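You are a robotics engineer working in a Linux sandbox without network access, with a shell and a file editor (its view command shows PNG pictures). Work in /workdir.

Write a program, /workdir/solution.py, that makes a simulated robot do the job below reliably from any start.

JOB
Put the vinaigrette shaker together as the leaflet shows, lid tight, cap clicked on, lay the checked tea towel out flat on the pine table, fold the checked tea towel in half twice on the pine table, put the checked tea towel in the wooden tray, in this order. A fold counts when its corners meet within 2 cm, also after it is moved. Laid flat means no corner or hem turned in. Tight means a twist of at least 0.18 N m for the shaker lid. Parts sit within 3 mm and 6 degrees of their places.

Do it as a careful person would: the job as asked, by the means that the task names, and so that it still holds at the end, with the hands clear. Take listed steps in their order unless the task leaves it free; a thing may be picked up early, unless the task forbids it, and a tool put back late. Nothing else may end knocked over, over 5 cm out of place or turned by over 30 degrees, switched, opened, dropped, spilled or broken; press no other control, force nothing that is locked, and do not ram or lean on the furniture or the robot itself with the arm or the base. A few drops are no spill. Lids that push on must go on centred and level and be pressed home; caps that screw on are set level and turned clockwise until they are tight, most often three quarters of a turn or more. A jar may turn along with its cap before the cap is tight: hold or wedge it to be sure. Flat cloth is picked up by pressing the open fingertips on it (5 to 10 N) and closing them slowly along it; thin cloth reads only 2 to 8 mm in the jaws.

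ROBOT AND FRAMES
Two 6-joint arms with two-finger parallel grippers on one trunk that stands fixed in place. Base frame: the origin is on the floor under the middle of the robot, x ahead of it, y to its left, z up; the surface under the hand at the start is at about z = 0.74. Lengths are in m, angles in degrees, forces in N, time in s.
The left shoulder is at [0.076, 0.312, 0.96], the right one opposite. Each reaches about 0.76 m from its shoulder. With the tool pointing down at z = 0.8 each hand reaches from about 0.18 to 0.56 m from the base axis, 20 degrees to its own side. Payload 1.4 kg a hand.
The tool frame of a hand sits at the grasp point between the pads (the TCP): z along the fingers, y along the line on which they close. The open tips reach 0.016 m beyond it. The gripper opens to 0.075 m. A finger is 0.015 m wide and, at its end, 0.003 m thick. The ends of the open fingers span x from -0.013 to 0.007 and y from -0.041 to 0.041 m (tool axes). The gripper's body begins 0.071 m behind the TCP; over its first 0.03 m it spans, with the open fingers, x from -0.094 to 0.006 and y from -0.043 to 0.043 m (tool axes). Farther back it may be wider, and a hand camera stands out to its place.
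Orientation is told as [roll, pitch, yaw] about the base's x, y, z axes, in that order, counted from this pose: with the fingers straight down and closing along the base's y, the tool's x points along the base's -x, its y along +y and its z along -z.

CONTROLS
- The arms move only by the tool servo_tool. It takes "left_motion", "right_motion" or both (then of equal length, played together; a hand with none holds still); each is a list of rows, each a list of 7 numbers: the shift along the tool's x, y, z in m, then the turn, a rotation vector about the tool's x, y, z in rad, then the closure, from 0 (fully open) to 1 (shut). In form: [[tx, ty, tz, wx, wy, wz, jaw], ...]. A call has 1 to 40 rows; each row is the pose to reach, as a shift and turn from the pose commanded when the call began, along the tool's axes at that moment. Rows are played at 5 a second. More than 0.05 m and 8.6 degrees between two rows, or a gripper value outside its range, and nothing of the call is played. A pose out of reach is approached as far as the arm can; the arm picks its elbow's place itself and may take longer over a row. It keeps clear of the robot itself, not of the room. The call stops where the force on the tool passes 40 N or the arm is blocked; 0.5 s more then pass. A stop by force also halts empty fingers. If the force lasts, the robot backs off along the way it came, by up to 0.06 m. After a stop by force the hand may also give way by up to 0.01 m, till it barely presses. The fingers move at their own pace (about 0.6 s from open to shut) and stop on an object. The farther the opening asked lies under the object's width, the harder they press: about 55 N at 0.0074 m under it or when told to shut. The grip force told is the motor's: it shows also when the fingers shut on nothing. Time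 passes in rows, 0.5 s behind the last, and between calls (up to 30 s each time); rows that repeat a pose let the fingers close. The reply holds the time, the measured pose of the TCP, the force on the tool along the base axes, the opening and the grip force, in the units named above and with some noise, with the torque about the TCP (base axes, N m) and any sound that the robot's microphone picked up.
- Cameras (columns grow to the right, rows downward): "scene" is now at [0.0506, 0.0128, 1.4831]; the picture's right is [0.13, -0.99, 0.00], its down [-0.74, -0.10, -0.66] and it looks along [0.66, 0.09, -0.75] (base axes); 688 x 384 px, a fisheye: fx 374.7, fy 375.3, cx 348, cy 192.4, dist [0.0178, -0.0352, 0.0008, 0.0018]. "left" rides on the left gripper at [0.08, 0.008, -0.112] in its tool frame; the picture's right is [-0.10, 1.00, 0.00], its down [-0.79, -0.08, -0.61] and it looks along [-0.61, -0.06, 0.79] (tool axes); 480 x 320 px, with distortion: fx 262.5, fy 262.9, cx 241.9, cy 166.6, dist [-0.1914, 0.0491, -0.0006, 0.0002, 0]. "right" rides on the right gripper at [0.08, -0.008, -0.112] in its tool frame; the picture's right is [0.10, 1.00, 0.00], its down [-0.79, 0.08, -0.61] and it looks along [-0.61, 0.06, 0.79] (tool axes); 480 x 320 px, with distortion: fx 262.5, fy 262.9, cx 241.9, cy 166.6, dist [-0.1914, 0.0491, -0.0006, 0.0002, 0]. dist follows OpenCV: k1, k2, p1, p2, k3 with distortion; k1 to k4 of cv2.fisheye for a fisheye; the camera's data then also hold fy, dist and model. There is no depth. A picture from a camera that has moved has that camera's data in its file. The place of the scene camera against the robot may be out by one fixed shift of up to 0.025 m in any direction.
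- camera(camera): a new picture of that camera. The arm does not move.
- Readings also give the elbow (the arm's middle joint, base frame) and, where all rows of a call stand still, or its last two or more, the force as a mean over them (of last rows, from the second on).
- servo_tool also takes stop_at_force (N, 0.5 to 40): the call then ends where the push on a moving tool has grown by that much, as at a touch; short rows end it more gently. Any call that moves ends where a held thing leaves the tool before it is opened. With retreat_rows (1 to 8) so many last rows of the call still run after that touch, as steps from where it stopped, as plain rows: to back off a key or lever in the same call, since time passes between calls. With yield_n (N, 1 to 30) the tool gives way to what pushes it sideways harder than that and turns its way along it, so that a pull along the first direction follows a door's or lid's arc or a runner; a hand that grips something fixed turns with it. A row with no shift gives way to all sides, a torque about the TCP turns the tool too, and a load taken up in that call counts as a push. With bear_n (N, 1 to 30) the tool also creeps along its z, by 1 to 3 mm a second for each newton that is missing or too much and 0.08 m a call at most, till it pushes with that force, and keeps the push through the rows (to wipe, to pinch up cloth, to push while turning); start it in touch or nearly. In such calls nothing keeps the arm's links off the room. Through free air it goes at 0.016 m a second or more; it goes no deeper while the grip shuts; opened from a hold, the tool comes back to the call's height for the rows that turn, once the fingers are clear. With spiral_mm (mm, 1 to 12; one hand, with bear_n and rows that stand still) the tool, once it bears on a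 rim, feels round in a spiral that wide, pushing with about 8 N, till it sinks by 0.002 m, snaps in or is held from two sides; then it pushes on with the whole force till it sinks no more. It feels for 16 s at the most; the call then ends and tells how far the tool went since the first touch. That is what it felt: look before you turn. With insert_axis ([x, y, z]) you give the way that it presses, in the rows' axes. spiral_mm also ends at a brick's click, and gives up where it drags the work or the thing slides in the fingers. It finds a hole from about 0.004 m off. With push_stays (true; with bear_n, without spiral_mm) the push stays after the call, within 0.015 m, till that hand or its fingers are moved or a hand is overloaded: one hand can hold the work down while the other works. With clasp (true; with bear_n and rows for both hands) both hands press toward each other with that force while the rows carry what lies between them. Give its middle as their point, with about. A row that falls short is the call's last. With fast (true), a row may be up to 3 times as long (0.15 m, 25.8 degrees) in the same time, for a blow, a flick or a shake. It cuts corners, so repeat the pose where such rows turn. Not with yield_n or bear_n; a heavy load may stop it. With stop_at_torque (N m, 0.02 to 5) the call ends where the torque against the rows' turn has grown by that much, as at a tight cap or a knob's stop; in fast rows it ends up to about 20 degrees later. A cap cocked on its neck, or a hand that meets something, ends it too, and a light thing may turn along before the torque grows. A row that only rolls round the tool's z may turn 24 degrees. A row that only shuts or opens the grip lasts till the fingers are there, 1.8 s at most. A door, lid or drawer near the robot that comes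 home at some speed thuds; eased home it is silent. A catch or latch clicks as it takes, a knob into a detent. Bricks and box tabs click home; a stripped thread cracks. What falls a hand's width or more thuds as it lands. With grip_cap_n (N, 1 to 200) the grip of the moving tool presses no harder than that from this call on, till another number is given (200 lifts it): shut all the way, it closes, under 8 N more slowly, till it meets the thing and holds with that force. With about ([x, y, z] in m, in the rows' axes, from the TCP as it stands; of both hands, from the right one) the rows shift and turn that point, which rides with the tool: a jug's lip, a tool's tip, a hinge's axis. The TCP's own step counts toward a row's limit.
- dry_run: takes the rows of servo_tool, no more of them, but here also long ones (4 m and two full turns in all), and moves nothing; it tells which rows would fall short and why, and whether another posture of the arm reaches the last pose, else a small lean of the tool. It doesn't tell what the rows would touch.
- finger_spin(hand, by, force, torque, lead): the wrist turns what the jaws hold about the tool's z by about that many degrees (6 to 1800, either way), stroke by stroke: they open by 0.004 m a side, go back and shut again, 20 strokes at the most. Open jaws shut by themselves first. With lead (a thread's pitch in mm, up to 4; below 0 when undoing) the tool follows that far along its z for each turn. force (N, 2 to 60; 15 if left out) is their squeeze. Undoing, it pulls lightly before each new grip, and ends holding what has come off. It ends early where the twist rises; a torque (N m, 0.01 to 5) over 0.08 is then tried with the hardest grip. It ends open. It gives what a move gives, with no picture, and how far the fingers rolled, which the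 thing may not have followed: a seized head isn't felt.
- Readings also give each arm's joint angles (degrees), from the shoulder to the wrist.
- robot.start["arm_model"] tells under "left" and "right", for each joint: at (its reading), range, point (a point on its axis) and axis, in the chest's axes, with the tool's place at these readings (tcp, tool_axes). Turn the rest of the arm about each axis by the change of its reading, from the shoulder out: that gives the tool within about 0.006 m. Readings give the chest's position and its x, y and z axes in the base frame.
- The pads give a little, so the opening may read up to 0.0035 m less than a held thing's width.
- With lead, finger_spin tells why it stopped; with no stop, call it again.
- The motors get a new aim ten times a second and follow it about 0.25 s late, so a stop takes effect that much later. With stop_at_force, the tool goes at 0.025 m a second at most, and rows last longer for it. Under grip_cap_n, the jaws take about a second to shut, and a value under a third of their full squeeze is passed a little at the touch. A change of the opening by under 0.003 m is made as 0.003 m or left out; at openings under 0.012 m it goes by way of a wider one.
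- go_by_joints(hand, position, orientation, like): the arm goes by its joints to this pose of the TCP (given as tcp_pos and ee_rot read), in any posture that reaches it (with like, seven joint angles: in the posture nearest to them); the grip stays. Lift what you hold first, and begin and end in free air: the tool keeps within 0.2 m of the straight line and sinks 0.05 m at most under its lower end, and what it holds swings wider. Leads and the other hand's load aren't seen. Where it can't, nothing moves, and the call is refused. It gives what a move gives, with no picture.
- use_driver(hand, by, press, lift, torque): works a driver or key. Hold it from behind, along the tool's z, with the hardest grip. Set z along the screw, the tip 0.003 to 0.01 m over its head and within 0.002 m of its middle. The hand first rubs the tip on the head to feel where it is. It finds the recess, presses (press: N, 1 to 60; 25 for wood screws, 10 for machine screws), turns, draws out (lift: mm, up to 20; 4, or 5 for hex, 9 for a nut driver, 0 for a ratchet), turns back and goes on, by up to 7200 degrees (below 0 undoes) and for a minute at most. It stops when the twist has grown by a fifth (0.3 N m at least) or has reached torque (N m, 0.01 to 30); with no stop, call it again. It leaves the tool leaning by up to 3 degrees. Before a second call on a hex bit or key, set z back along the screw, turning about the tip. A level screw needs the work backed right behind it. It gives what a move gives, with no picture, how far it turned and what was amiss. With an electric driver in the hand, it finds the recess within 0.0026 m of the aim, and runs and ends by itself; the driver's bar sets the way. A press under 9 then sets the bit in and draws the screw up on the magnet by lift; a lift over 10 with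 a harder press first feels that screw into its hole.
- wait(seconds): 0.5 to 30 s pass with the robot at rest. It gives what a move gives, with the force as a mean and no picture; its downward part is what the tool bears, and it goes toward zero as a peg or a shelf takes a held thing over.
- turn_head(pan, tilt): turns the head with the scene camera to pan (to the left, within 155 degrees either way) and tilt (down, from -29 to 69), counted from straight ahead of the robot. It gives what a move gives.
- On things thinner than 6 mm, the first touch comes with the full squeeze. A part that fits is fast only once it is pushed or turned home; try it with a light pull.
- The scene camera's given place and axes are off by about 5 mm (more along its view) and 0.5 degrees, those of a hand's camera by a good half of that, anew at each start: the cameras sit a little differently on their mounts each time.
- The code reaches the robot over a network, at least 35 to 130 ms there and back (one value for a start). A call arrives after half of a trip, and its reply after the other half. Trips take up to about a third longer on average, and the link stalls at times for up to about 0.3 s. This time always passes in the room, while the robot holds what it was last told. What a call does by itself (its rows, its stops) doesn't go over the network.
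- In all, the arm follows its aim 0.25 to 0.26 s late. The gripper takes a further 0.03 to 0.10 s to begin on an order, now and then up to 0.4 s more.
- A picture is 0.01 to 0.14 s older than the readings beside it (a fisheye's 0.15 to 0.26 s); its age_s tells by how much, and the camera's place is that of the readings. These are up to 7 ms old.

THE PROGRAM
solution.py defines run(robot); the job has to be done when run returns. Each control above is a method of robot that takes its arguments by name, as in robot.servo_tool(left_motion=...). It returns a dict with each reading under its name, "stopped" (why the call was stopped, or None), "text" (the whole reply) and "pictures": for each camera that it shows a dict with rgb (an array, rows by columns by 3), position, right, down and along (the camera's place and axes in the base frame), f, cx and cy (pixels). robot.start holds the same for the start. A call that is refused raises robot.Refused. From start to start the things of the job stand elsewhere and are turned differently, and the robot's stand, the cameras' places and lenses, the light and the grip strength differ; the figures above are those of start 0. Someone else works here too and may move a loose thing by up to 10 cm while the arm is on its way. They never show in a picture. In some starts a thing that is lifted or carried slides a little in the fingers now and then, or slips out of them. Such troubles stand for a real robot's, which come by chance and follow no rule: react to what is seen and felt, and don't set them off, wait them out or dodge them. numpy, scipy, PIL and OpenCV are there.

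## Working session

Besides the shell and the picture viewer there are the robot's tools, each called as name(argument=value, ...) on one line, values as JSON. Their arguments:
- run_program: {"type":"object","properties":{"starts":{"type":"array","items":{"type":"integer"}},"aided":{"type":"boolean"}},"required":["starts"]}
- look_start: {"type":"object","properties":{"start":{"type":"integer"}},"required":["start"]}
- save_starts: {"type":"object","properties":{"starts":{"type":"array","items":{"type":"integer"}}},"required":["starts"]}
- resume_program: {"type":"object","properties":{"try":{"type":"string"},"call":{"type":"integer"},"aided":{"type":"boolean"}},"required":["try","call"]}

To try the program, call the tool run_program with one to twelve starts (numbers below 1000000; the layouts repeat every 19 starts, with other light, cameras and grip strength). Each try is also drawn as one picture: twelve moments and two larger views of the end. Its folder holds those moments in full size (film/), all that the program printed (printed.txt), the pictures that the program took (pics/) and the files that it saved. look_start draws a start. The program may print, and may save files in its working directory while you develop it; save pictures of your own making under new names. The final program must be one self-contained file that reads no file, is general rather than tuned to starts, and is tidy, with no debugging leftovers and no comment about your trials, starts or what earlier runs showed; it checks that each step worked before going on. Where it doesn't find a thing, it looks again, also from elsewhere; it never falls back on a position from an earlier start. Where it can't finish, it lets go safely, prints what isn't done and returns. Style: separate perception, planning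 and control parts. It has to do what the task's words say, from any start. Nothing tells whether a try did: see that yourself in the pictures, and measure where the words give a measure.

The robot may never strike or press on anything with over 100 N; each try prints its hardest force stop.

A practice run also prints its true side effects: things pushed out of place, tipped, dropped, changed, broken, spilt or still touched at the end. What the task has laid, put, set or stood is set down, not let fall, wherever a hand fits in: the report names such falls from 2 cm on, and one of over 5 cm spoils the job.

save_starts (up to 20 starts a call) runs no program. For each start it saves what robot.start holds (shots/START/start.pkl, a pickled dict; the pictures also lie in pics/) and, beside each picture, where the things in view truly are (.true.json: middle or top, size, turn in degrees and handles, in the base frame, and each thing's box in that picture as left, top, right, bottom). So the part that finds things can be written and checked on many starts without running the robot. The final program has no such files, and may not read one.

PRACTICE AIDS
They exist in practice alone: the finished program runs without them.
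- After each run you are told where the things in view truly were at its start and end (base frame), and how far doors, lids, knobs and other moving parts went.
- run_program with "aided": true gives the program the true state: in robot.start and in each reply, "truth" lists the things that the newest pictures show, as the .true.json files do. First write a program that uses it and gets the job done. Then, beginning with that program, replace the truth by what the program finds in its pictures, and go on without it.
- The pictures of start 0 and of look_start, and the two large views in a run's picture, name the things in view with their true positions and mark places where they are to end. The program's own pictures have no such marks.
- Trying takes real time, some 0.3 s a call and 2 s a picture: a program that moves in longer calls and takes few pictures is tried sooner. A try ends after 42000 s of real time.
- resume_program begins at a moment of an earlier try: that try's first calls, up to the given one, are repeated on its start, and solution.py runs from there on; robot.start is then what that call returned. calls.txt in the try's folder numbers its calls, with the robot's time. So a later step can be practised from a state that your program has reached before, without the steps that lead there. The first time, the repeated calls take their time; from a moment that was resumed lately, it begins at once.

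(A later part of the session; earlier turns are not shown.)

```bash
cd /workdir/dev; cat src/26_cloth.py src/32_cloth_planning.py
```

```text
CLOTH = Grid((0.15, 0.72), (-0.76, 0.5), 0.002)
CLOTH_LEVEL = TABLE + 0.002
CHECK = 0.04


@dataclass
class Corner:
    """A corner of the cloth's outline: its tip, its bisector and the angle between its sides."""
    tip: np.ndarray
    inward: np.ndarray
    angle: float = 90


def contour_of(mask, grid):
    """The outline of a mask, anticlockwise, with a point every millimetre."""
    contours, _ = cv2.findContours(mask.astype(np.uint8), cv2.RETR_EXTERNAL, cv2.CHAIN_APPROX_NONE)
    if not contours or cv2.contourArea(max(contours, key=len)) * grid.cell ** 2 < 4e-4:
        return np.zeros((0, 2))
    points = ndimage.gaussian_filter1d(grid.place(max(contours, key=len)[:, 0, ::-1]), 1.2, axis=0, mode="wrap")
    points = np.vstack([points, points[:1]])
    marks = np.r_[0, np.cumsum(norm(np.diff(points, axis=0)))]
    points = np.array([np.interp(np.arange(0, marks[-1], 0.001), marks, column) for column in points.T]).T
    return points if cross2(points, np.roll(points, -1, 0)).sum() > 0 else points[::-1]


def line_through(points):
    """A point on the line that fits the points best, and its direction from first to last."""
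    way = np.linalg.svd(points - points.mean(0), full_matrices=False)[2][0]
    return points.mean(0), way * np.sign(way @ (points[-1] - points[0]))


def corners_of(contour, reach=35, bluntest=135):
    """The jutting corners of a contour, judged by `reach` millimetres of each side."""
    if len(contour) < 3 * reach:
        return []
    back, ahead = (unit(np.roll(contour, shift, 0) - contour) for shift in (reach, -reach))
    angles = np.degrees(np.arctan2(cross2(ahead, back), (ahead * back).sum(1))) % 360
    corners = []
    for index in np.flatnonzero((angles == ndimage.minimum_filter1d(angles, reach + 1, mode="wrap")) & (angles < bluntest)):
        (a, u), (b, v) = (line_through(contour.take(index + way * np.arange(6, reach + 1), 0, mode="wrap"))
                          for way in (1, -1))
        tip = a + u * cross2(b - a, v) / max(cross2(u, v), 1e-6)
        if norm(tip - contour[index]) > 0.008:
            tip, u, v = contour[index], ahead[index], back[index]
        corners.append(Corner(vec(tip, TABLE), vec(unit(u + v), 0), angle_between(u, v)))
    return corners


def checks_in(red, mask, grid):
    """The middles of the red squares in which the towel's stripes cross."""
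    red = ndimage.gaussian_filter(red, 0.0028 / grid.cell)
    peaks = np.argwhere((red == ndimage.maximum_filter(red, round(0.016 / grid.cell) | 1)) & mask & (red > 0.2))
    peaks = peaks[((peaks > 0) & (peaks < np.array(red.shape) - 1)).all(1)]
    if not len(peaks):
        return np.zeros((0, 2))
    peaks = peaks[red[tuple(peaks.T)] > 0.62 * np.percentile(red[tuple(peaks.T)], 80)]
    middle = red[tuple(peaks.T)]
    sides = np.array([[red[tuple((peaks + way * step).T)] for step in np.eye(2, dtype=int)] for way in (-1, 1)])
    return grid.place(peaks + ((sides[1] - sides[0]) / np.maximum(4 * middle - 2 * sides.sum(0), 1e-6)).T)


class Weave:
    """A run of checks that belong to one unbroken piece of the cloth, grown from one of them.

    `weft` holds their places on the cloth itself and `points` those on the table.
    """

    def __init__(self, checks, seed, yaw, slack=0.007):
        self.weft, self.points = np.zeros((0, 2)), np.zeros((0, 2))
        if not len(checks):
            return
        tree, self.axes = cKDTree(checks), np.array([heading(yaw)[:2], heading(yaw + 90)[:2]])
        taken = {(0, 0): tree.query(seed[:2])[1]}
        while len(taken) > len(self.points):
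            self.weft, self.points = CHECK * np.array(list(taken)), checks[list(taken.values())]
            for cell in sorted({(i + a, j + b) for i, j in taken for a, b in ((1, 0), (-1, 0), (0, 1), (0, -1))} - set(taken)):
                miss, index = tree.query(self.place(CHECK * vec(cell)))
                if miss < slack and index not in taken.values():
                    taken[cell] = index

    def _near(self, spot):
        """The affine map from the cloth to the table that holds about a spot on the cloth."""
        offsets = self.weft - spot
        weights = 1 / (1 + (norm(offsets) / 0.05) ** 4)
        design = np.c_[offsets, np.ones(len(offsets))]
        stiff = np.diag([1, 1, 0]) * 2e-4 * weights.max()
        return np.linalg.solve(design.T * weights @ design + stiff,
                               design.T * weights @ self.points + stiff[:, :2] @ self.axes)

    def place(self, spot):
        """Where a spot of the cloth lies on the table."""
        return self._near(spot)[2]

    def spot(self, place):
        """Which spot of the cloth lies at a place on the table."""
        spot = self.weft[np.argmin(norm(self.points - place[:2]))]
        for _ in range(2):
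            local = self._near(spot)
            spot = spot + np.linalg.solve(local[:2].T, place[:2] - local[2])
        return spot


class Cloth:
    """The towel as one view shows it, taken to lie on the table."""

    def __init__(self, view, layout, grid=CLOTH):
        colours = Colours(view)
        self.grid, self.mask = grid, layout.towel(view, grid)
        self.contour = contour_of(self.mask, grid)
        self.area = self.mask.sum() * grid.cell ** 2
        self.checks = checks_in(view.from_above(colours.red, grid, CLOTH_LEVEL), self.mask, grid)
        shown = view.from_above((~colours.dark).astype(np.float32), grid) > 0.9
        shown[[0, -1]] = shown[:, [0, -1]] = False
        shown = grown(shown, -round(0.01 / grid.cell))
        self.corners = [corner for corner in corners_of(self.contour)
                        if ndimage.map_coordinates(shown, grid.cells(corner.tip)[:, None], order=0)[0]]

    def corner_near(self, guess, within):
        """The corner that is most like an expected one, or None."""
        return best((norm(corner.tip - guess.tip) + angle_between(corner.inward, guess.inward) / 3000, corner)
                    for corner in self.corners
                    if norm(corner.tip - guess.tip) < within and angle_between(corner.inward, guess.inward) < 60)

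    def tip_toward(self, way, near=None, within=1.0):
        """The part of the outline that juts out farthest this way, or None."""
        points = self.contour if near is None else self.contour[norm(self.contour - near[:2]) < within]
        if not len(points):
            return None
        tip = vec(points[np.argmax(points @ way[:2])], TABLE)
        cells = self.grid.points(TABLE)[self.mask]
        return Corner(tip, unit(cells[norm(cells - tip) < 0.035].mean(0) - tip))

    def weave_at(self, corner, slack=0.007):
        """The checks that run on from a corner, along its sides."""
        return Weave(self.checks, corner.tip + 0.035 * corner.inward, bearing(corner.inward) - 45, slack)


def weave_yaw(checks, about):
    """The bearing of the stripes that run nearest to the bearing `about`."""
    pairs = cKDTree(checks).query_pairs(1.15 * CHECK, output_type="ndarray")
    steps = (checks[pairs[:, 1]] - checks[pairs[:, 0]]) @ (1, 1j)
    return about + wrap(np.angle((steps ** 4).sum(), deg=True) / 4 - about, 90)


class Sheet:
    """Cloth that lies as a rectangle, open or folded, measured on the weave of its top layer."""

    def __init__(self, cloth, yaw):
        if len(cloth.checks) < 9:
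            raise Trouble("the towel's checks do not show")
        self.cloth, self.yaw = cloth, weave_yaw(cloth.checks, yaw)
        self.weave = Weave(cloth.checks, cloth.checks.mean(0), self.yaw)
        rim = np.array([self.weave.spot(point) for point in cloth.contour[::3]])
        low, high = np.percentile(rim, (4, 96), axis=0)
        shares = (2 * rim - low - high) / (high - low)
        low, high = np.array([[np.median(rim[side * shares[:, axis] >= abs(shares).max(1), axis]) for axis in (0, 1)]
                              for side in (-1, 1)])
        self.middle, self.size = (low + high) / 2, high - low
        self.rim = rim - self.middle

    def at(self, along, across):
        """Where the spot lies that is so far from the middle, along the stripes of `yaw` and to their left."""
        return vec(self.weave.place(self.middle + (along, across)), TABLE)

    def seen_again(self, point, cloth):
        """Where a point of the sheet lies in a closer view of the cloth, or None if that view differs."""
        near = self.weave.points[norm(self.weave.points - point[:2]) < 0.075]
        if min(len(near), len(cloth.checks)) < 3:
            return None
        shifts = cloth.checks[cKDTree(cloth.checks).query(near)[1]] - near
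        alike = shifts[norm(shifts - np.median(shifts, axis=0)) < 0.004]
        return point + vec(alike.mean(0), 0) if len(alike) >= 3 else None


def patch(point, reach=0.1):
    return Grid((point[0] - reach, point[0] + reach), (point[1] - reach, point[1] + reach), 0.001)


TIPS = vec(-0.001, 0, 0.016)
USUAL_TOWEL = (0.34, 0.48)


def plan_spread(layout, size=USUAL_TOWEL):
    """Where the towel is to lie, with a long hem toward the robot: off the tray, and off the board if it can be."""
    options, paper = [], cKDTree(WORKTOP.points(0)[layout.leaflet][:, :2])
    tray, board = (slab.outline(0.02)[0] for slab in (layout.tray, layout.board))
    for y, yaw in itertools.product(np.arange(-0.25, 0.1, 0.005), range(-8, 9, 2)):
        near = 0.217 + size[1] / 2 * abs(heading(yaw)[1])
        spread = Slab(vec(near + size[0] / 2, y), yaw, size)
        wants = (3 * (0.03 - spread.distance(tray).min()), 0.025 - spread.distance(board).min(),
                 2 * (0.08 - paper.query(spread.outline(0.03)[0])[0].min()))
        options.append((np.square(np.maximum(wants, 0)).sum() + (yaw / 300) ** 2 + (y / 30) ** 2, spread))
    return best(options)


def room_beyond(layout, spread):
    """How far from the middle of its place, away from the robot, the towel may hang without touching the leaflet."""
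    paper = (WORKTOP.points(0)[layout.leaflet][:, :2] - spread.centre) @ spread.axes.T
    ahead = paper[abs(paper[:, 1]) < spread.size[1] / 2 + 0.02, 0]
    return min(ahead.min(initial=1.0) - 0.015, 0.615 - spread.centre[0])


def tips_at(point, axes):
    """The tool's pose in which the fingertips stand on a point."""
    return Pose(point - axes @ TIPS + UP * 0.007 * abs(axes[2, 0]), axes)


def yaw_of(pose):
    """The yaw that a tool would have if it were swung to point down."""
    return bearing(-(rotation_between(pose.R[:, 2], -UP) @ pose.R[:, 0]))


@dataclass
class Station:
    """Where a hand that carries cloth is to have its fingertips, its yaw, and the pitch that it would like."""
    point: np.ndarray
    yaw: float
    pitch: float = 0.0

    def toward(self, other, share):
        return Station(*(a + (b - a) * share for a, b in zip(vars(self).values(), vars(other).values())))


def station_of(arm):
    """The station of an arm's target. The yaw is counted on from the arm's outward bearing."""
    pose, out = arm.target, arm.outward(arm.target.p)
    yaw = out + wrap(yaw_of(pose) - out)
    return Station(pose.to_base(TIPS), yaw, math.degrees(math.atan2(pose.R[:, 2] @ heading(yaw), -pose.R[2, 2])))


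def strain(arms, postures, stations):
    """How much {arm: joint angles} miss {arm: Station} and crowd the robot itself, as residuals."""
    residuals, balls = [], {arm: arm.chain.balls(postures.get(arm, arm.goal)) for arm in arms}
    for arm, station in stations.items():
        pose = arm.chain.true_pose(postures[arm], arm.errors)
        body = pose.to_base(BODY_CORNERS)
        residuals += [(pose.to_base(TIPS) - station.point) / 0.0002, wrap(yaw_of(pose) - station.yaw) / 2,
                      (pose.R[:, 2] - tool_axes(station.yaw, station.pitch)[:, 2]) / 0.4,
                      np.maximum(10 - np.minimum(postures[arm] - Chain.LOW, Chain.HIGH - postures[arm]), 0) / 1.5,
                      np.maximum(0.012 - body_gaps(balls[arm]), 0) / 0.002,
                      np.maximum(0.012 - np.minimum(platform_gaps(body), body[:, 2] - TABLE - TRAY_HEIGHT), 0) / 0.002]
    return vec(*residuals, np.maximum(0.04 - ball_gaps(*balls.values()).min(0), 0) / 0.004)


def plan_carry(arms, tracks):
    """The poses along {arm: [Station]}. The hands lean as far as reach and the room between them call for."""
    routes, count = {arm: [] for arm in tracks}, len(tracks)
    low, high = np.tile(Chain.LOW + 2, count), np.tile(Chain.HIGH - 2, count)
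    joints = np.clip(vec(*(arm.goal for arm in tracks)), low + 0.1, high - 0.1)
    for stations in zip(*tracks.values()):
        stations, last = dict(zip(tracks, stations)), joints
        joints = least_squares(lambda q: vec(strain(arms, dict(zip(tracks, q.reshape(-1, 6))), stations), (q - last) / 40),
                               last, bounds=(low, high), x_scale=10, ftol=1e-3, max_nfev=25).x
        for (arm, station), q in zip(stations.items(), joints.reshape(-1, 6)):
            routes[arm].append(arm.chain.true_pose(q, arm.errors))
            if norm(routes[arm][-1].to_base(TIPS) - station.point) > 0.03:
                raise Trouble(f"the {arm.name} arm does not reach {np.round(station.point, 2)}")
    return routes


def plan_pinch(arms, arm, point, yaws, room, gap):
    """A pose with both fingertips level on a point, at one of the yaws, a list of (cost, yaw); or None."""
    options, point = [], at_height(point, TABLE + BOARD_HEIGHT * (room.layout.board.distance(point) < gap / 3))
    for (cost, yaw), pitch in itertools.product(yaws, (0, 8, -8, 16, -16, 24, -24, 32, -32, 40, -40)):
        pose = tips_at(point, tool_axes(yaw, pitch))
        cost += abs(pitch) / 16 + awkwardness(arm, pose, room, gap)
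        if cost < math.inf:
            spare = min(arm_gap(arms, {arm: each}) for each in (pose, pose.raised(0.04)))
            options.append((cost + 8 * max(1 - spare / 0.04, 0) if spare > 0.005 else math.inf, pose))
    return best(options)


def astride(corner, facing=None):
    """The yaws at which the fingers stand on either side of a corner; by choice with the camera
    over the cloth if `facing` is true, and on the other side if it is false."""
    inward = bearing(corner.inward)
    return [(abs(turn) / 12 + 6 * (facing is not None and facing != (side == 180)), inward + side + turn)
            for side in (0, 180) for turn in (0, 15, -15, 30, -30, 45, -45)]


def laying(length):
    """The (distance, z) stations of a hand that lays hanging cloth of this length down without slack."""
    shares = ((0, 1.1), (0.07, 0.9), (0.27, 0.8), (0.54, 0.63), (0.82, 0.38), (0.97, 0.17))
    return [(ahead * length, TABLE + height * length) for ahead, height in shares]


def arch(start, end):
    """The way of a corner that is turned over like a page: half a circle."""
    middle, radius = (start + end) / 2, norm(end - start) / 2
    return [middle + (start - middle) * heading(angle)[0] + UP * 0.93 * radius * heading(angle)[1]
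            for angle in range(30, 181, 15)]
```

```bash
cd /workdir/dev; cat src/40_control.py src/50_job.py
```

```text
# ======================================================================================
# Control
# ======================================================================================

class Arm:
    """One arm: its calibration, its last reading, and the aim that its servo holds."""

    def __init__(self, name, start):
        self.name = name
        self.side = 1 if name == "left" else -1
        self.chain = Chain(self.side)
        self.errors = np.zeros(9)
        self.read(start)
        self.rated_mount = self.chain.forward(self.q).inverse().then(camera_pose(start["pictures"][name]))
        self.mount = self.rated_mount
        self.aim, self.goal = self.q.copy(), self.q.copy()
        self.course = np.zeros(6)
        self.trim = np.zeros((2, 6))
        self.unsure = np.ones(6, bool)
        self.gap = self.opening
        self.load = np.zeros(3)

    def read(self, reply):
        axes = Rotation.from_euler("xyz", reply[self.name + "_ee_rot"], degrees=True).as_matrix()
        self.q = self.chain.inverse(Pose(vec(reply[self.name + "_tcp_pos"]), axes @ FINGERS_DOWN))
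        self.force = vec(reply.get(self.name + "_mean force", reply[self.name + "_force"]))
        self.torque = vec(reply[self.name + "_torque"])
        self.opening = reply[self.name + "_opening"]

    @property
    def pose(self):
        return self.chain.true_pose(self.q, self.errors)

    @property
    def target(self):
        """The pose that the arm was last sent to."""
        return self.chain.true_pose(self.goal, self.errors)

    def joints_for(self, pose):
        return self.chain.reading_for(pose, self.errors)

    def margin(self, pose):
        return self.chain.margin(self.joints_for(pose))

    def outward(self, point):
        """The bearing of a point from this arm's base."""
        return bearing(point - self.chain.base)

    def lead(self, q, course):
        """What the aim has to be ahead by for joints that move the way of `course`."""
        trim = np.where(course > 0, self.trim[0], self.trim[1])
        return course * self.chain.play(q) + abs(course) * trim

    def learn(self, run_in):
        """After a move through free air, takes in how far the joints really trailed."""
        moved = (run_in * self.course > 0.5) & (abs(self.course) > 0.99)
        miss = np.where(moved, self.aim - self.q - self.lead(self.q, self.course), 0)
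        astray = self.unsure | (abs(miss) > 1)
        self.aim = self.aim - np.where(astray, miss, 0)
        for row, way in enumerate((self.course > 0, self.course < 0)):
            self.trim[row] = np.clip(self.trim[row] + np.where(way & ~astray, 0.7 * miss, 0), -1, 1)
        self.unsure &= ~moved

    def lose_aim(self):
        """The robot has set a new aim by itself: it is guessed from the force on the tool."""
        self.aim = self.q + self.chain.deflection(self.q, -self.force * (norm(self.force) > 4))
        self.goal = self.q.copy()
        self.course, self.load = np.zeros(6), np.zeros(3)
        self.unsure[:] = True


@dataclass
class Step:
    """One row for one arm: joint angles, the opening, and the force that the tool pushes with."""
    q: np.ndarray
    gap: float
    push: np.ndarray


class Rig:
    """Moves the arms to true poses and takes pictures with true camera poses."""

    ROW_SHIFT, ROW_TURN = 0.048, 8.3

    def __init__(self, robot):
        self.robot = robot
        self.left, self.right = self.arms = Arm("left", robot.start), Arm("right", robot.start)
        self.scene_error = np.zeros(6)
        self.sounds = []
        RIG[0] = self  #DBG

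    def other(self, arm):
        return self.left if arm is self.right else self.right

    def call(self, name, **arguments):
        reply = getattr(self.robot, name)(**arguments)
        for arm in self.arms:
            arm.read(reply)
        self.sounds += [line for line in reply["text"].splitlines() if line.startswith("heard")]
        return reply

    def look(self, arm=None):
        """A picture by this arm's camera, or by the scene camera."""
        name = arm.name if arm else "scene"
        picture = self.robot.camera(camera=name)["pictures"][name]
        if arm is None:
            return View(picture, corrected(camera_pose(picture), self.scene_error))
        arm.q = arm.chain.inverse(camera_pose(picture).then(arm.rated_mount.inverse()))
        return View(picture, arm.pose.then(arm.mount), arm.q, arm.pose)

    def play(self, tracks, hold=2, free=True, **options):
        """Plays tracks of equal length, {arm: [Step]}. Tells whether a stop asked for in `options` came."""
        rows = {arm: self._rows(arm, steps + steps[-1:] * hold) for arm, steps in tracks.items()}
        rows = self._refined(rows)
        count = len(next(iter(rows.values()))) - 1
        for first in range(0, count, 40):
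            batch = {arm: track[first:first + 41] for arm, track in rows.items()}
            motions = {arm.name + "_motion": self._relative(arm, track) for arm, track in batch.items()}
            for arm, track in batch.items():
                arm.aim, arm.course, step = track[-1]
                arm.goal, arm.gap, arm.load = step.q, step.gap, step.push
            if self._servo(list(batch), motions, options):
                return True
            for arm, track in batch.items():
                if "bear_n" in options:
                    arm.lose_aim()
                elif free and hold and first + 40 >= count and not arm.load.any() and norm(arm.force) < 4:
                    arm.learn(arm.goal - track[max(len(track) - hold - 5, 0)][2].q)
        return False

    def _servo(self, arms, motions, options):
        reply = self.call("servo_tool", **motions, **options)
        stopped = reply["stopped"]
        if stopped or "out of reach" in reply["text"]:
            for arm in arms:
                arm.lose_aim()
        if max(map(float, re.findall(r"short by ([\d.]+) m", reply["text"])), default=0) > 0.012:
            raise Trouble("the arm fell short of its way")
        if stopped and "left the tool" in stopped:
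            raise Dropped(stopped)
        if stopped and not {"stop_at_force", "stop_at_torque"} & set(options):
            raise Trouble(f"the arm was stopped: {stopped}")
        return bool(stopped)

    @staticmethod
    def _rows(arm, steps):
        """The aims that make the soft, sticky joints pass through the steps."""
        rows, course, last = [(arm.aim, arm.course, Step(arm.goal, arm.gap, arm.load))], arm.course, arm.goal
        for step in steps:
            course = np.clip(course + (step.q - last) / 0.06, -1, 1)
            last = step.q
            aim = step.q + arm.lead(step.q, course) + arm.chain.deflection(step.q, step.push)
            rows.append((np.clip(aim, Chain.LOW + 0.5, Chain.HIGH - 0.5), course, step))
        return rows

    def _refined(self, rows):
        """Splits rows that are longer than the servo takes."""
        parts = 1
        for arm, track in rows.items():
            poses = [arm.chain.forward(row[0]) for row in track]
            sizes = [max(norm(b.p - a.p) / self.ROW_SHIFT, norm(rotvec_of(a.R.T @ b.R)) / self.ROW_TURN)
                     for a, b in zip(poses, poses[1:])]
            parts = np.maximum(parts, np.ceil(sizes)).astype(int)
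        return {arm: track[:1] + [(a[0] + (b[0] - a[0]) * k / n, b[1], b[2])
                                  for a, b, n in zip(track, track[1:], parts) for k in range(1, n + 1)]
                for arm, track in rows.items()}

    def _relative(self, arm, track):
        origin = arm.chain.forward(track[0][0]).inverse()
        rows = []
        for aim, _, step in track[1:]:
            pose = origin.then(arm.chain.forward(aim))
            closure = min(max(1 - step.gap / WIDEST, 0), 1)
            rows.append(vec(pose.p, np.radians(rotvec_of(pose.R)), closure).tolist())
        return rows

    def follow(self, routes, pace=0.03, gap=None, push=None, least=1, **options):
        """Takes the arms together along {arm: [Pose]}, by their joints from pose to pose."""
        knots = {}
        for arm, poses in routes.items():
            joints = [arm.joints_for(pose) for pose in poses]
            if min(arm.chain.margin(q) for q in joints) < 0:
                raise Trouble(f"a pose is out of the {arm.name} arm's reach")
            knots[arm] = np.array([arm.goal] + joints)
        lengths = np.max([[self._length(arm, a, b, pace) for a, b in zip(q, q[1:])]
                          for arm, q in knots.items()], axis=0)
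        marks = np.r_[0, np.cumsum(lengths + 1e-6)]
        count = max(least, math.ceil(marks[-1]) + (marks[-1] > 2))
        shares = np.arange(1, count + 1) / count
        places = marks[-1] * (shares - 0.06 * np.sin(2 * np.pi * shares))
        tracks = {}
        for arm, q in knots.items():
            joints = np.array([np.interp(places, marks, column) for column in q.T]).T
            end_gap = arm.gap if gap is None else gap
            end_push = np.zeros(3) if push is None else push[arm]
            tracks[arm] = [Step(row, arm.gap + (end_gap - arm.gap) * share, arm.load + (end_push - arm.load) * share)
                           for row, share in zip(joints, shares)]
        return self.play(tracks, **options)

    @staticmethod
    def _length(arm, a, b, pace):
        """The number of rows that the way between two postures takes."""
        poses = [arm.chain.forward(a + (b - a) * share) for share in (0, 0.5, 1)]
        return sum(max(norm(v.p - u.p) / pace, norm(rotvec_of(u.R.T @ v.R)) / 5.8) for u, v in zip(poses, poses[1:]))

    def straight(self, goals, **options):
        """Takes the tools together in straight lines to {arm: Pose}."""
        count = max(math.ceil(max(norm(pose.p - arm.target.p) / 0.02, norm(rotvec_of(arm.target.R.T @ pose.R)) / 8))
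                    for arm, pose in goals.items()) or 1
        return self.follow({arm: [arm.target.toward(pose, k / count) for k in range(1, count + 1)]
                            for arm, pose in goals.items()}, **options)

    def settle(self, goals, within=0.001, tries=6, way=-UP):
        """Works off what friction has left between the tools and {arm: Pose}, across `way`.

        Tiny moves stick and slip, so the joints back off and ease in again, from the side that
        suits a further move along `way`.
        """
        for attempt in range(tries + 1):
            tracks = {}
            for arm, pose in goals.items():
                wanted, error = arm.joints_for(pose), pose.p - arm.pose.p
                if norm(error - 0.7 * way * (error @ way)) > within * (1 + attempt / 8) or abs(wanted - arm.q).max() > 1:
                    run_in = wanted - arm.joints_for(pose.shifted(-0.008 * way))
                    run_in = np.where(run_in < -0.1, -1, 1) * np.clip(abs(run_in), 0.8, 2)
                    tracks[arm] = [Step(wanted - run_in * share, arm.gap, np.zeros(3))
                                   for share in (1.0, 1.1, 1.1, 1.1, 1.03, 0.55, 0.22, 0.07, 0)]
            trace("settle", [round(1000 * norm((pose.p - arm.pose.p)[:2]), 1) for arm, pose in goals.items()], level=2)  #DBG
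            if not tracks or attempt == tries:
                break
            self.play(tracks)

    def grip(self, arms, gap, rows=1, hold=2, **options):
        """Sets the opening while the arms keep their aims."""
        motions = {}
        for arm in arms:
            gaps = np.linspace(arm.gap, gap, rows + 1)[1:].tolist() + [gap] * hold
            motions[arm.name + "_motion"] = [[0.0] * 6 + [min(max(1 - g / WIDEST, 0), 1)] for g in gaps]
            arm.gap = gap
        self._servo(arms, motions, options)

    def relax(self, *arms):
        """Stops pushing, where the tools are."""
        self.follow({arm: [arm.pose] for arm in arms}, least=3, free=False)

    def travel(self, arm, pose, height=OVERHEAD, **options):
        """Goes up, over everything at this height, and down to a pose; short ways stay as low as their ends."""
        if norm((pose.p - arm.target.p)[:2]) < 0.02:
            height = max(pose.p[2], arm.target.p[2])
        if arm.target.p[2] < height - 0.02:
            top = overhead(arm, arm.target, height)
            self.straight({arm: top}, hold=0)
        self.follow({arm: [overhead(arm, pose, height), pose]}, **options)


# ======================================================================================
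# The job
# ======================================================================================

def park(rig, *arms):
    rig.follow({arm: [parking(arm)] for arm in arms or rig.arms}, pace=0.04, gap=WIDEST)


def calibrate(rig):
    """Calibrates arms and cameras. Returns the table's layout and the views of the board."""
    park(rig)
    rig.call("turn_head", pan=0, tilt=58)
    overview = rig.look()
    board, tray = find_board(overview), find_tray(overview)
    if board is None or tray is None:
        raise Trouble("the board or the tray is not to be seen")
    fit = Calibration(rig.arms, board, tray)
    fit.add(None, overview, fit.BOARD, fit.TRAY)
    tours = {rig.right: [(pose, fit.TRAY) for pose in tray_viewpoints(rig.right, tray)], rig.left: []}
    for arm, tour in tours.items():
        for pose, slab in tour + [(pose, fit.BOARD) for pose in board_viewpoints(arm, board)]:
            rig.follow({arm: [pose]}, hold=3)
            fit.add(arm, rig.look(arm), slab)
        park(rig, arm)
    fit.solve((40, 25, 12, 6), [fit.BOARD])
    fit.solve((16, 10, 6, 3, 3), [fit.BOARD, fit.TRAY])
    trace("calibrated", fit.x.round(1), [fit.support(arm) for arm in (None, *rig.arms)])  #DBG
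    keep("fit", rig.arms, board, tray)  #DBG
    rig.scene_error = fit.scene_error(fit.x)
    for arm in rig.arms:
        arm.errors, arm.mount = fit.errors(arm, fit.x), fit.mount(arm, fit.x)
    for shot in fit.shots:
        shot.view.pose = fit.camera(shot.arm, shot.view, fit.x)
    layout = Layout(overview, fit.slab(fit.BOARD, fit.x), fit.slab(fit.TRAY, fit.x))
    return layout, [shot.view for shot in fit.shots if fit.BOARD in shot.cues]
```

```bash
cd /workdir/dev; cat src/60_towel.py; cat build.py mk.sh fk.py dbg.py v9.py x14.py
```

```text
INSET, PINCH_GAP = 0.018, 0.05


def fingertips(arm):
    return arm.pose.to_base(TIPS)


class ClothHandler:
    """Pinches, moves and lets go of cloth."""

    def __init__(self, rig, layout, parts):
        self.rig, self.layout = rig, layout
        self.room = Room(layout, parts, heap=False)
        self.grips, self.sag = {}, {arm: 0.0 for arm in rig.arms}

    def survey(self):
        return Cloth(self.rig.look(), self.layout)

    def plan(self, arm, point, yaws, gap=PINCH_GAP):
        pose = plan_pinch(self.rig.arms, arm, point, yaws, self.room, gap)
        if pose is None:
            raise Trouble(f"the {arm.name} hand cannot get at the towel")
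        return pose

    def pose_at(self, arm, corner, facing, inset=INSET):
        return self.plan(arm, corner.tip + corner.inward * inset, astride(corner, facing))

    def close_look(self, arm, corner, facing):
        """The cloth about a corner, seen from just over it."""
        pose = self.pose_at(arm, corner, facing)
        self.rig.travel(arm, overhead(arm, pose, pose.p[2] + 0.06), hold=3, gap=WIDEST, grip_cap_n=200)
        return Cloth(self.rig.look(arm), self.layout, patch(corner.tip))

    def find_corner(self, arm, corner, facing):
        seen = self.close_look(arm, corner, facing).corner_near(corner, 0.045)
        trace("corner", arm.name, corner.tip, seen and ((seen.tip - corner.tip) * 1000, seen.angle, angle_between(seen.inward, corner.inward)), towel_truth(seen or corner))  #DBG
        if seen is None:
            raise Trouble("a corner of the towel is not where it was")
        return seen

    def pinch_corner(self, arm, corner, facing, inset=INSET):
        pose = self.pose_at(arm, corner, facing, inset)
        if norm((pose.p - arm.target.p)[:2]) > 0.06:
            self.rig.travel(arm, overhead(arm, pose, pose.p[2] + 0.06), hold=0, gap=PINCH_GAP, grip_cap_n=200)
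        self.pinch(arm, pose, bearing(corner.inward))

    def press_on(self, arm, pose, gap, force, within=0.0025):
        """Sets the open fingertips down at a pose. Returns that pose at the height where they came to rest."""
        rig, push = self.rig, 0.0
        rig.straight({arm: pose.raised(0.02)}, pace=0.015, gap=gap)
        rig.settle({arm: pose.raised(0.02)}, within=within)
        rig.straight({arm: pose.raised(0.004)}, pace=0.006, free=False)
        for _ in range(6):
            if arm.force[2] > force:
                break
            push += np.clip(force + 1.5 - arm.force[2], 0, 4)
            rig.follow({arm: [pose.raised(0.004)]}, least=2, push={arm: -UP * push})
        trace("pressed", (arm.pose.p - pose.p) * 1000, arm.force[2], push)  #DBG
        self.sag[arm] = arm.pose.p[2] - pose.p[2]
        return pose.raised(self.sag[arm])

    def pinch(self, arm, pose, inward, gap=PINCH_GAP, within=0.0025):
        """Gathers the cloth between the fingertips. Its turning is counted from the bearing `inward`."""
        pose = self.press_on(arm, pose, gap, 7, within)
        for _ in range(2):
            with contextlib.suppress(Dropped):
                self.rig.grip([arm], 0, rows=8, hold=3)
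                break
        self.rig.straight({arm: pose.raised(0.015)}, pace=0.01)
        trace("pinched", arm.opening, round(yaw_of(arm.pose)), towel_held(arm))  #DBG
        self.grips[arm] = wrap(yaw_of(pose) - inward)
        self.check_grips()

    def check_grips(self):
        for arm in list(self.grips):
            if arm.opening < 0.0004:
                del self.grips[arm]
                raise Dropped(f"the {arm.name} hand has no hold on the towel")

    def carry(self, ways, pace=0.025, lean=0, **options):
        """Takes the fingertips together along {arm: [(point, inward)]}, leaning as they must.

        `inward` is the bearing at which the cloth is to leave the fingers; None keeps it.
        """
        tracks = {}
        counts = np.max([np.ceil(norm(np.diff([arm.target.to_base(TIPS)] + [point for point, _ in way], axis=0)) / 0.04)
                         for arm, way in ways.items()], axis=0).astype(int)
        for arm, way in ways.items():
            here, yaw, tracks[arm] = arm.target.to_base(TIPS), yaw_of(arm.target), []
            for (point, inward), count in zip(way, np.maximum(counts, 1)):
                out = arm.outward(point)
                turn = 0 if inward is None else wrap(inward + self.grips[arm] - out) - wrap(yaw - out)
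                tracks[arm] += [(here + (point - here) * share, yaw + turn * share) for share in np.arange(1, count + 1) / count]
                here, yaw = point, yaw + turn
        self.rig.follow(plan_carry(self.rig.arms, tracks, lean), pace=pace, **options)
        self.check_grips()

    def release(self, *arms, gap=0.04):
        for arm in arms:
            self.grips.pop(arm, None)
        self.rig.grip(arms, gap, rows=5, hold=3)
        self.rig.straight({arm: overhead(arm, arm.target, arm.target.p[2] + 0.05) for arm in arms}, pace=0.012, hold=0)

    def withdraw(self, *arms):
        arms = arms or self.rig.arms
        self.rig.straight({arm: overhead(arm, arm.target.shifted(vec(0, 0.05 * arm.side, 0))) for arm in arms}, hold=0)
        park(self.rig, *arms)

    def low(self, point):
        """The place just over whatever lies about a point."""
        heights = ndimage.maximum_filter(self.layout.heights * ~self.layout.leaflet, 19)
        return at_height(point, TABLE + 0.012 + self.layout.at(point[None], heights)[0])


class TowelJob(ClothHandler):
    """Opens the towel out, folds it and puts it away."""

    def __init__(self, rig, layout, parts):
        super().__init__(rig, layout, parts)
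        self.spread = plan_spread(layout)

    def abreast(self, stations, span, inward=90, **options):
        """Takes both hands, `span` apart, through (along, z) stations over the towel's place."""
        self.carry({arm: [(self.spread.at(along, arm.side * span / 2, z), self.spread.yaw - arm.side * inward)
                          for along, z in stations] for arm in self.rig.arms}, **options)

    def stretch(self, station, span, widest, inward=90):
        """Moves the hands apart till the cloth holds them back. Returns its length between them."""
        self.abreast([station], span, inward)
        while span < widest:
            span += 0.014
            self.abreast([station], span, inward, free=False)
            apart = norm(fingertips(self.rig.left) - fingertips(self.rig.right))
            asked = norm(self.rig.left.target.to_base(TIPS) - self.rig.right.target.to_base(TIPS))
            trace("stretch", asked, apart, self.rig.right.force[1] - self.rig.left.force[1])  #DBG
            if asked - apart > 0.008:
                break
        trace("stretched", apart, towel_truth(self.rig.look() and None))  #DBG
        return apart

    def take_ends(self):
        """Hangs the towel from one hand and trails its lowest corner over the table for the other."""
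        left, right = self.rig.arms
        far, aside = heading(0), heading(90)
        self.pinch_corner(right, replace(self.survey().tip_toward(far), inward=-far), True, inset=0.025)
        start, y = right.target.p, min(self.spread.centre[1] + 0.17, 0.07)
        self.carry({right: [(vec(start[0] - 0.04, start[1], 0.9), None), (vec(0.42, y - 0.04, 1.1), 200),
                            (vec(0.4, y, 1.38), 210)]}, hold=6)
        self.carry({right: [(vec(0.4, y - 0.1, 1.31), 180), (vec(0.4, y - 0.3, 1.17), 140),
                            (vec(0.4, y - 0.52, 1.0), 110)]})
        tip = self.survey().tip_toward(aside)
        tip = self.close_look(left, tip, False).tip_toward(aside, tip.tip, 0.05) or tip
        trace("trailed", tip, towel_truth(tip))  #DBG
        self.pinch_corner(left, tip, False, inset=0.022)

    def lay_doubled(self, shortest):
        """Lays the towel, held at the ends of a diagonal, so that the other two corners point at the robot.

        Returns the view of it, and those corners by the hand that each is nearer to.
        """
        self.carry({arm: [(at_height(arm.target.p, max(arm.target.p[2], 0.9)), None)] for arm in self.rig.arms}, hold=0)
        self.abreast([(-0.04, 1.09)], shortest - 0.04, hold=0)
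        span = self.stretch((-0.1, 1.09), shortest, 0.63) - 0.012
        self.abreast([(-0.14, 1.05), (-0.02, 0.95), (0.14, 0.82)], span)
        cloth = self.survey()
        flaps = {arm: cloth.corner_near(Corner(self.spread.at(-0.1, arm.side * 0.085), heading(self.spread.yaw)), 0.1)
                 for arm in self.rig.arms}
        trace("flaps", [c and (c.tip, round(c.angle), len(cloth.weave_at(c, 0.005).points), towel_truth(c)) for c in flaps.values()], towel_truth())  #DBG
        if None in flaps.values() or flaps[self.rig.left] is flaps[self.rig.right]:
            raise Trouble("the towel's corners do not show")
        top = max(flaps, key=lambda arm: len(cloth.weave_at(flaps[arm], 0.005).points))
        return flaps, top

    def put_down(self, *arms):
        self.carry({arm: [(self.low(arm.target.to_base(TIPS)), None)] for arm in arms}, pace=0.015)
        self.release(*arms)

    def take_flaps(self, flaps, top):
        """Lets go of the doubled towel and takes it by its two flaps, the upper one first."""
        self.put_down(*self.rig.arms)
        self.withdraw(self.rig.other(top))
        self.pinch_corner(top, self.find_corner(top, flaps[top], False), False)
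        self.carry({top: [(top.target.p + vec(0.04, 0.14 * top.side, 0.05), -30 * top.side)]})
        under = self.rig.other(top)
        self.pinch_corner(under, self.find_corner(under, flaps[under], False), False)

    def take_hem(self, flaps, top):
        """Changes one hand over to the upper flap, so that a long hem runs between the hands."""
        self.put_down(top)
        self.pinch_corner(top, self.find_corner(top, flaps[top], False), False)
        self.carry({top: [(top.target.p + vec(0.03, 0, 0.12), None)]}, hold=0)

    def lay_from_hem(self):
        """Hangs the towel by the hem that is held and draws it out over the table, toward the robot."""
        span = self.stretch((0.07, 1.13), 0.41, 0.53, 45) - 0.004
        self.spread = plan_spread(self.layout, (0.72 * span, span + 0.01))
        far, near, drop = room_beyond(self.layout, self.spread), 0.012 - self.spread.size[0] / 2, self.spread.size[0]
        way = laying(drop)
        self.abreast([(far, way[0][1])], span, 45, hold=5)
        self.abreast([(max(far - ahead, near), z) for ahead, z in way[1:]] + [(near, TABLE + 0.012)], span, 45)
        self.release(*self.rig.arms)
        self.withdraw()
"""build.py final | build.py EXPERIMENT.py [try checkpoint]"""
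import sys, glob, pickle, zlib, base64
def source(debug):
    s = ''.join(open(f).read() for f in sorted(glob.glob('/workdir/dev/src/*.py')))
    if debug: return s + open('/workdir/dev/dbg.py').read()
    return ''.join(l for l in s.splitlines(True) if '#DBG' not in l)
if __name__ == '__main__':
    if sys.argv[1] == 'final': s = source(False)
    else:
        s = source(True)
        if len(sys.argv) > 2:
            st = pickle.load(open(f'/workdir/runs/{sys.argv[2]}/log.pkl', 'rb'))['states'][sys.argv[3]]
            s += f'\nBLOB = {base64.b64encode(zlib.compress(pickle.dumps(st)))!r}\n'; print('resume', sys.argv[2], 'call', st[0])
        s += '\n' + open(sys.argv[1]).read() + '\ndef run(robot): debug_run(robot, body)\n'
    compile(s, 'solution.py', 'exec'); open('/workdir/solution.py', 'w').write(s)
#!/bin/bash
# mk.sh LIB RUN CHECKPOINT 'body'
cd /workdir/dev; cat $1 > /tmp/x.py; printf 'def body(robot):\n    job=resume(robot); rig=job.rig; L,R=rig.arms\n    %s\n' "$4" >> /tmp/x.py; python3 build.py /tmp/x.py $2 $3
from fake import *
src=open('/tmp/x.py').read(); exec(src)
rig=FakeRig(sys.argv[1],sys.argv[2]); layout,parts,spread=rig.extra; job=TowelJob(rig,layout,parts.values()); job.parts=parts; job.spread=spread; rig.room=job.room
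n=rig.L['states'][sys.argv[2]][0]; rig.view=[v for v in rig.L['views'] if v.fisheye and v.call<=n+1][-1]; sol_dev.TRUTH.update(rig.view.truth)
resume=lambda r: job
if len(sys.argv)>3: exec(sys.argv[3])
import time; t0=time.time(); body(None); print(time.time()-t0,[l[10:] for l in sol_dev.LOG["lines"] if "carry" in l]); print("rows",rig.rows)

import pickle, time, zlib, base64, traceback
np.set_printoptions(precision=3, suppress=True, linewidth=200)
LOG = {'calls': [], 'views': [], 'lines': [], 'states': {}, 'data': []}
TRUTH = {}
CALL0 = [0]
def ncall(): return CALL0[0] + len(LOG['calls'])
def trace(*a, level=1):
    s = f'[{ncall()}] ' + ' '.join(f'{x:.4g}' if isinstance(x, (float, np.floating)) else str(x).replace('np.float64', '') for x in a)
    LOG['lines'].append(s)
    if level == 0: print(s)
    if level == 2 and a[0] != 'settle': LOG['lines'].pop()
def trace_view(v): v.call = ncall(); v.truth = dict(TRUTH); LOG['views'].append(v)
def keep(name, *a): LOG['data'].append((ncall(), name, a))
KNOWN = {h + x for h in ('left', 'right') for x in ['_tcp_pos', '_ee_rot', '_force', '_torque', '_opening', '_grip_force', '_joint angles', '_elbow', '_mean force', " joints allow a turn about the tool's z of"]} | {'time', 'chest position', 'chest axes', 'head pan, tilt'}
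class Spy:
    def __init__(s, robot):
        s.robot = robot; s.start = robot.start; s.Refused = robot.Refused; s.note(robot.start); s.t0 = time.time()
    def note(s, r):
        for t in r.get('truth') or []: TRUTH[t['name']] = t
    def __getattr__(s, name):
        def f(**a):
            r = getattr(s.robot, name)(**a); s.note(r)
            LOG['calls'].append((name, a, {k: v for k, v in r.items() if k != 'pictures'}))
            extra = [l for l in r['text'].split('\n') if l.split(':')[0] not in KNOWN and not l.startswith('stops so far')]
            if extra and name != 'camera': trace('   >', ' | '.join(extra)[:300])
            return r
        return f
def plain(o):
    if isinstance(o, Kind): return ("@kind", o.name)
    if isinstance(o, (Pose, View, Slab, Arm, Chain)) or hasattr(o, '__dataclass_fields__') or type(o).__name__ in ('Scene', 'World', 'Layout'):
        return ('@', type(o).__name__, {k: plain(v) for k, v in o.__dict__.items()})
    if isinstance(o, dict): return {plain(k) if isinstance(k, Kind) else k: plain(v) for k, v in o.items()}
    if isinstance(o, list): return [plain(v) for v in o]
    if isinstance(o, tuple): return tuple(plain(v) for v in o)
    return o
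def unplain(o):
    if isinstance(o, tuple) and len(o) == 2 and isinstance(o[0], str) and o[0] == "@kind": return KINDS[o[1]]
    if isinstance(o, tuple) and len(o) == 3 and isinstance(o[0], str) and o[0] == '@':
        x = object.__new__(globals()[o[1]]); x.__dict__.update({k: unplain(v) for k, v in o[2].items()}); return x
    if isinstance(o, dict): return {unplain(k): unplain(v) for k, v in o.items()}
    if isinstance(o, list): return [unplain(v) for v in o]
    if isinstance(o, tuple): return tuple(unplain(v) for v in o)
    return o
def checkpoint(name, rig, extra=None):
    LOG['states'][name] = (ncall(), pickle.dumps(plain((rig.arms, rig.scene_error, extra)))); trace('checkpoint', name)
def restore(robot, blob):
    n, s = pickle.loads(zlib.decompress(base64.b64decode(blob))); CALL0[0] = n
    rig = object.__new__(Rig); rig.robot = robot; rig.sounds = []
    rig.arms, rig.scene_error, extra = unplain(pickle.loads(s)); rig.left, rig.right = rig.arms; RIG[0] = rig
    return rig, extra
def save_log(robot):
    open('trace.txt', 'w').write('\n'.join(LOG['lines']) + '\n')
    pickle.dump(plain(LOG), open('log.pkl', 'wb')); print('real', round(time.time() - robot.t0), 'calls', ncall())
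def debug_run(robot, body):
    robot = Spy(robot)
    try: body(robot)
    except Exception: trace(traceback.format_exc()[-350:], level=0)
    finally: save_log(robot)
def load_log(name): return unplain(pickle.load(open(f'/workdir/runs/{name}/log.pkl', 'rb')))

TNAMES = {'shaker': 'shaker lid', 'bottle with the strainer': 'strainer insert', 'bottle': 'vinaigrette shaker', 'strainer': 'strainer insert', 'lid': 'shaker lid', 'cap': 'spout cap'}
def verdict(part):
    t = TRUTH.get(TNAMES[part.kind.name])
    return '' if not t else f"err {(((part.at(0.122) if part.kind is SHAKER else part.at(0.119) if part.kind is OPEN_SHAKER else part.middle) - t['centre']) * 1000).round(1)} t{part.tilt:.0f}/{t['tilt']}"
def truths(*names):
    return ' '.join(f"{n}{TRUTH[TNAMES[n]]['centre']}t{TRUTH[TNAMES[n]]['tilt']}y{TRUTH[TNAMES[n]]['yaw']:.0f}" for n in names or list(TNAMES)[2:] if TNAMES[n] in TRUTH)
KINDS = {k.name: k for k in (BOTTLE, STRAINER, LID, CAP, SHAKER, OPEN_SHAKER)}
def towel_truth(corner=None):
    t = TRUTH.get('checked tea towel')
    if not t: return ''
    c = np.array(t['own_corners'])
    if corner is None: return f"open {t['lies_open']} top {t['top_z']} " + ' '.join(str(x) for x in c)
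    k = norm((c - corner.tip)[:, :2]).argmin()
    return f'c{k} err {((corner.tip - c[k]) * 1000).round(0)}'
def towel_held(arm):
    RIG[0].look(arm); t = TRUTH.get('checked tea towel')
    if not t: return ''
    d = np.array(t['own_corners']) - arm.pose.to_base(TIPS); k = norm(d).argmin()
    return f'holds c{k} at {(d[k] * 1000).round(0)}'
RIG = [None]
from env import *
import sys
def mark(v):
    im=np.ascontiguousarray(v.rgb).copy(); t=v.truth.get('checked tea towel')
    for k,c in enumerate(t['own_corners'] if t else []):
        p=v.project(np.array(c)).astype(int); cv2.circle(im,tuple(map(int,p)),2,(0,0,255),-1); cv2.putText(im,str(k),(int(p[0])+4,int(p[1])-4),0,0.45,(0,0,255),1)
    return im
if __name__=='__main__':
    ims=[]
    for a in sys.argv[1].split(','):
        r,lo,hi=a.split(':'); L=load_log(r); vs=[v for v in L['views'] if int(lo)<=v.call<=int(hi) and (not v.fisheye or len(sys.argv)>4)]; print([v.call for v in vs])
        ims+=[mark(v)[50:370,150:630] if v.fisheye else mark(v) for v in vs]
    show(ims,int(sys.argv[2]),float(sys.argv[3]))
def shaker_first(robot):
    rig=Rig(robot); layout,views=calibrate(rig); job=ShakerJob(rig,layout,views)
    checkpoint('cal',rig,(layout,job.parts))
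    for k,(name,step) in enumerate(job.steps()):
        for tries in range(3):
            try: step(); break
            except Trouble as t:
                trace('TROUBLE',name,t,level=0); job.free_hands()
        else: break
    park(rig); rig.look(); trace(truths()); checkpoint('done',rig,(layout,job.parts))
    return rig,layout,job.parts
def gaps():
    c=np.array(TRUTH['checked tea towel']['own_corners']); return 'sides',(norm(c-np.roll(c,-1,0))*1000).round(0),'diag',(norm(c[:2]-c[2:])*1000).round(0)
def box(job):
    cloth=job.survey(); (cx,cy),(w,h),a=cv2.minAreaRect(cloth.contour.astype(np.float32))
    if w<h: w,h,a=h,w,a+90
    return Slab(vec(cx,cy),wrap(a-90,180)+90,(w,h))
def across(job,arm,point,yaw,inward,gap):
    for s in (0,0.006,0.012,0.018,0.024,0.03):
        pose=plan_pinch(arm,point+heading(inward)*s,[(0,yaw),(0,yaw+180)],job.room,gap)
        if pose: break
    trace('across',s); job.pinch(arm,pose,inward,gap)
def fold1(job):
    rig=job.rig; S=job.spread; cloth=job.survey(); trace('laid',towel_truth(),*gaps(),level=0); near={}; far={}
    for arm in rig.arms:
        for d,u in ((near,-1),(far,1)):
            g=Corner(S.at(u*S.size[0]/2,arm.side*S.size[1]/2),heading(S.yaw-arm.side*(90+45*u)))
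            c=cloth.corner_near(g,0.07) or cloth.tip_toward(-g.inward); c.inward=g.inward
            d[arm]=c
    for arm in rig.arms:
        for d,facing in ((near,False),(far,True)):
            try: d[arm]=replace(job.find_corner(arm,d[arm],facing),inward=d[arm].inward)
            except Trouble as t: trace(t)
        job.pinch_corner(arm,far[arm],True)
    checkpoint('far',rig,(job.layout,job.parts,S,near,far,list(job.grips.values())))
    job.carry({arm:[(p,None) for p in arch(at_height(far[arm].tip+INSET*far[arm].inward,TABLE+0.015),at_height(near[arm].tip+INSET*near[arm].inward,TABLE+0.015))] for arm in rig.arms},pace=0.02)
    rig.look(); trace(towel_truth(),[fingertips(a)-near[a].tip for a in rig.arms])
    job.release(*rig.arms); job.withdraw()
def fold2(job,variant):
    R=job.rig.right; B=box(job); trace('fold1',towel_truth(),*gaps(),B,level=0); checkpoint('fold1',job.rig,(job.layout,job.parts,job.spread)); l=B.size[0]/2
    if variant==0:
        across(job,R,B.at(-l+0.008,0),B.yaw-90,B.yaw,0.05)
        job.carry({R:[(p,None) for p in arch(B.at(-l+0.012,0,TABLE+0.02),B.at(l-0.012,0,TABLE+0.02))]},pace=0.02)
    else:
        across(job,R,B.at(0,0),B.yaw-90,B.yaw,0.06); way=laying(l)
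        job.carry({R:[(B.at(0,0,way[0][1]+0.02),None),(B.at(0.17,0,way[0][1]+0.02),None)]},pace=0.018,hold=5); job.rig.look(); trace('hang',towel_truth())
        job.carry({R:[(B.at(0.17-d*1.2,0,z),None) for d,z in way[1:]]+[(B.at(-0.16,0,TABLE+0.012),None)]},pace=0.02)
    job.rig.look(); trace(towel_truth()); job.release(R); job.withdraw(R)
def stow(job,variant,end):
    """end: +1 the left end, -1 the right one"""
    R=job.rig.right; B=box(job); trace('fold2',towel_truth(),*gaps(),B,level=0); checkpoint('fold2',job.rig,(job.layout,job.parts,job.spread)); l=B.size[0]; T=job.layout.tray
    across(job,R,B.at(end*(l/2-0.01),0),B.yaw-90,B.yaw+90+90*end,0.055); way=laying(l)
    d=1 if variant==0 else -1; stop=d*(l/2-0.012); start=-d*(0.135 if variant==0 else 0.2); top=way[0][1]+0.04; inward=T.yaw+90+90*d
    job.carry({R:[(B.at(end*l*0.1,0,TABLE+l*0.8),None),(B.at(-end*l*0.2,0,top),None),(T.at(start,0,top),inward)]},pace=0.018,hold=5); job.rig.look(); trace('hang',towel_truth())
    s=abs(stop-start)/l/1.04
    job.carry({R:[(T.at(start+d*a*s,0,z+0.008),None) for a,z in way[1:]]+[(T.at(stop,0,TABLE+0.018),None)]},pace=0.018)
    job.rig.look(); trace(towel_truth()); job.release(R,gap=0.035); job.withdraw(R); job.survey(); trace('stowed',towel_truth(),*gaps(),level=0)
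def body(robot):
    rig,layout,parts=shaker_first(robot); job=TowelJob(rig,layout,parts.values()); job.parts=parts; L,R=rig.arms
    for tries in range(3):
        try:
            job.take_ends(); job.take_flaps(*job.lay_doubled(0.46)); job.take_hem(*job.lay_doubled(0.52)); job.lay_from_hem(); break
        except Trouble as t:
            trace('TROUBLE',t,level=0)
            if job.grips: job.put_down(*job.grips)
            job.withdraw()
    checkpoint('laid',rig,(layout,parts,job.spread))
    k=int(np.asarray(robot.start['pictures']['scene']['rgb']).sum())%4; trace('variant',k,level=0)
    fold1(job); fold2(job,min(k,1))
    stow(job,*[(1,-1),(1,-1),(0,-1),(0,1)][k])
```

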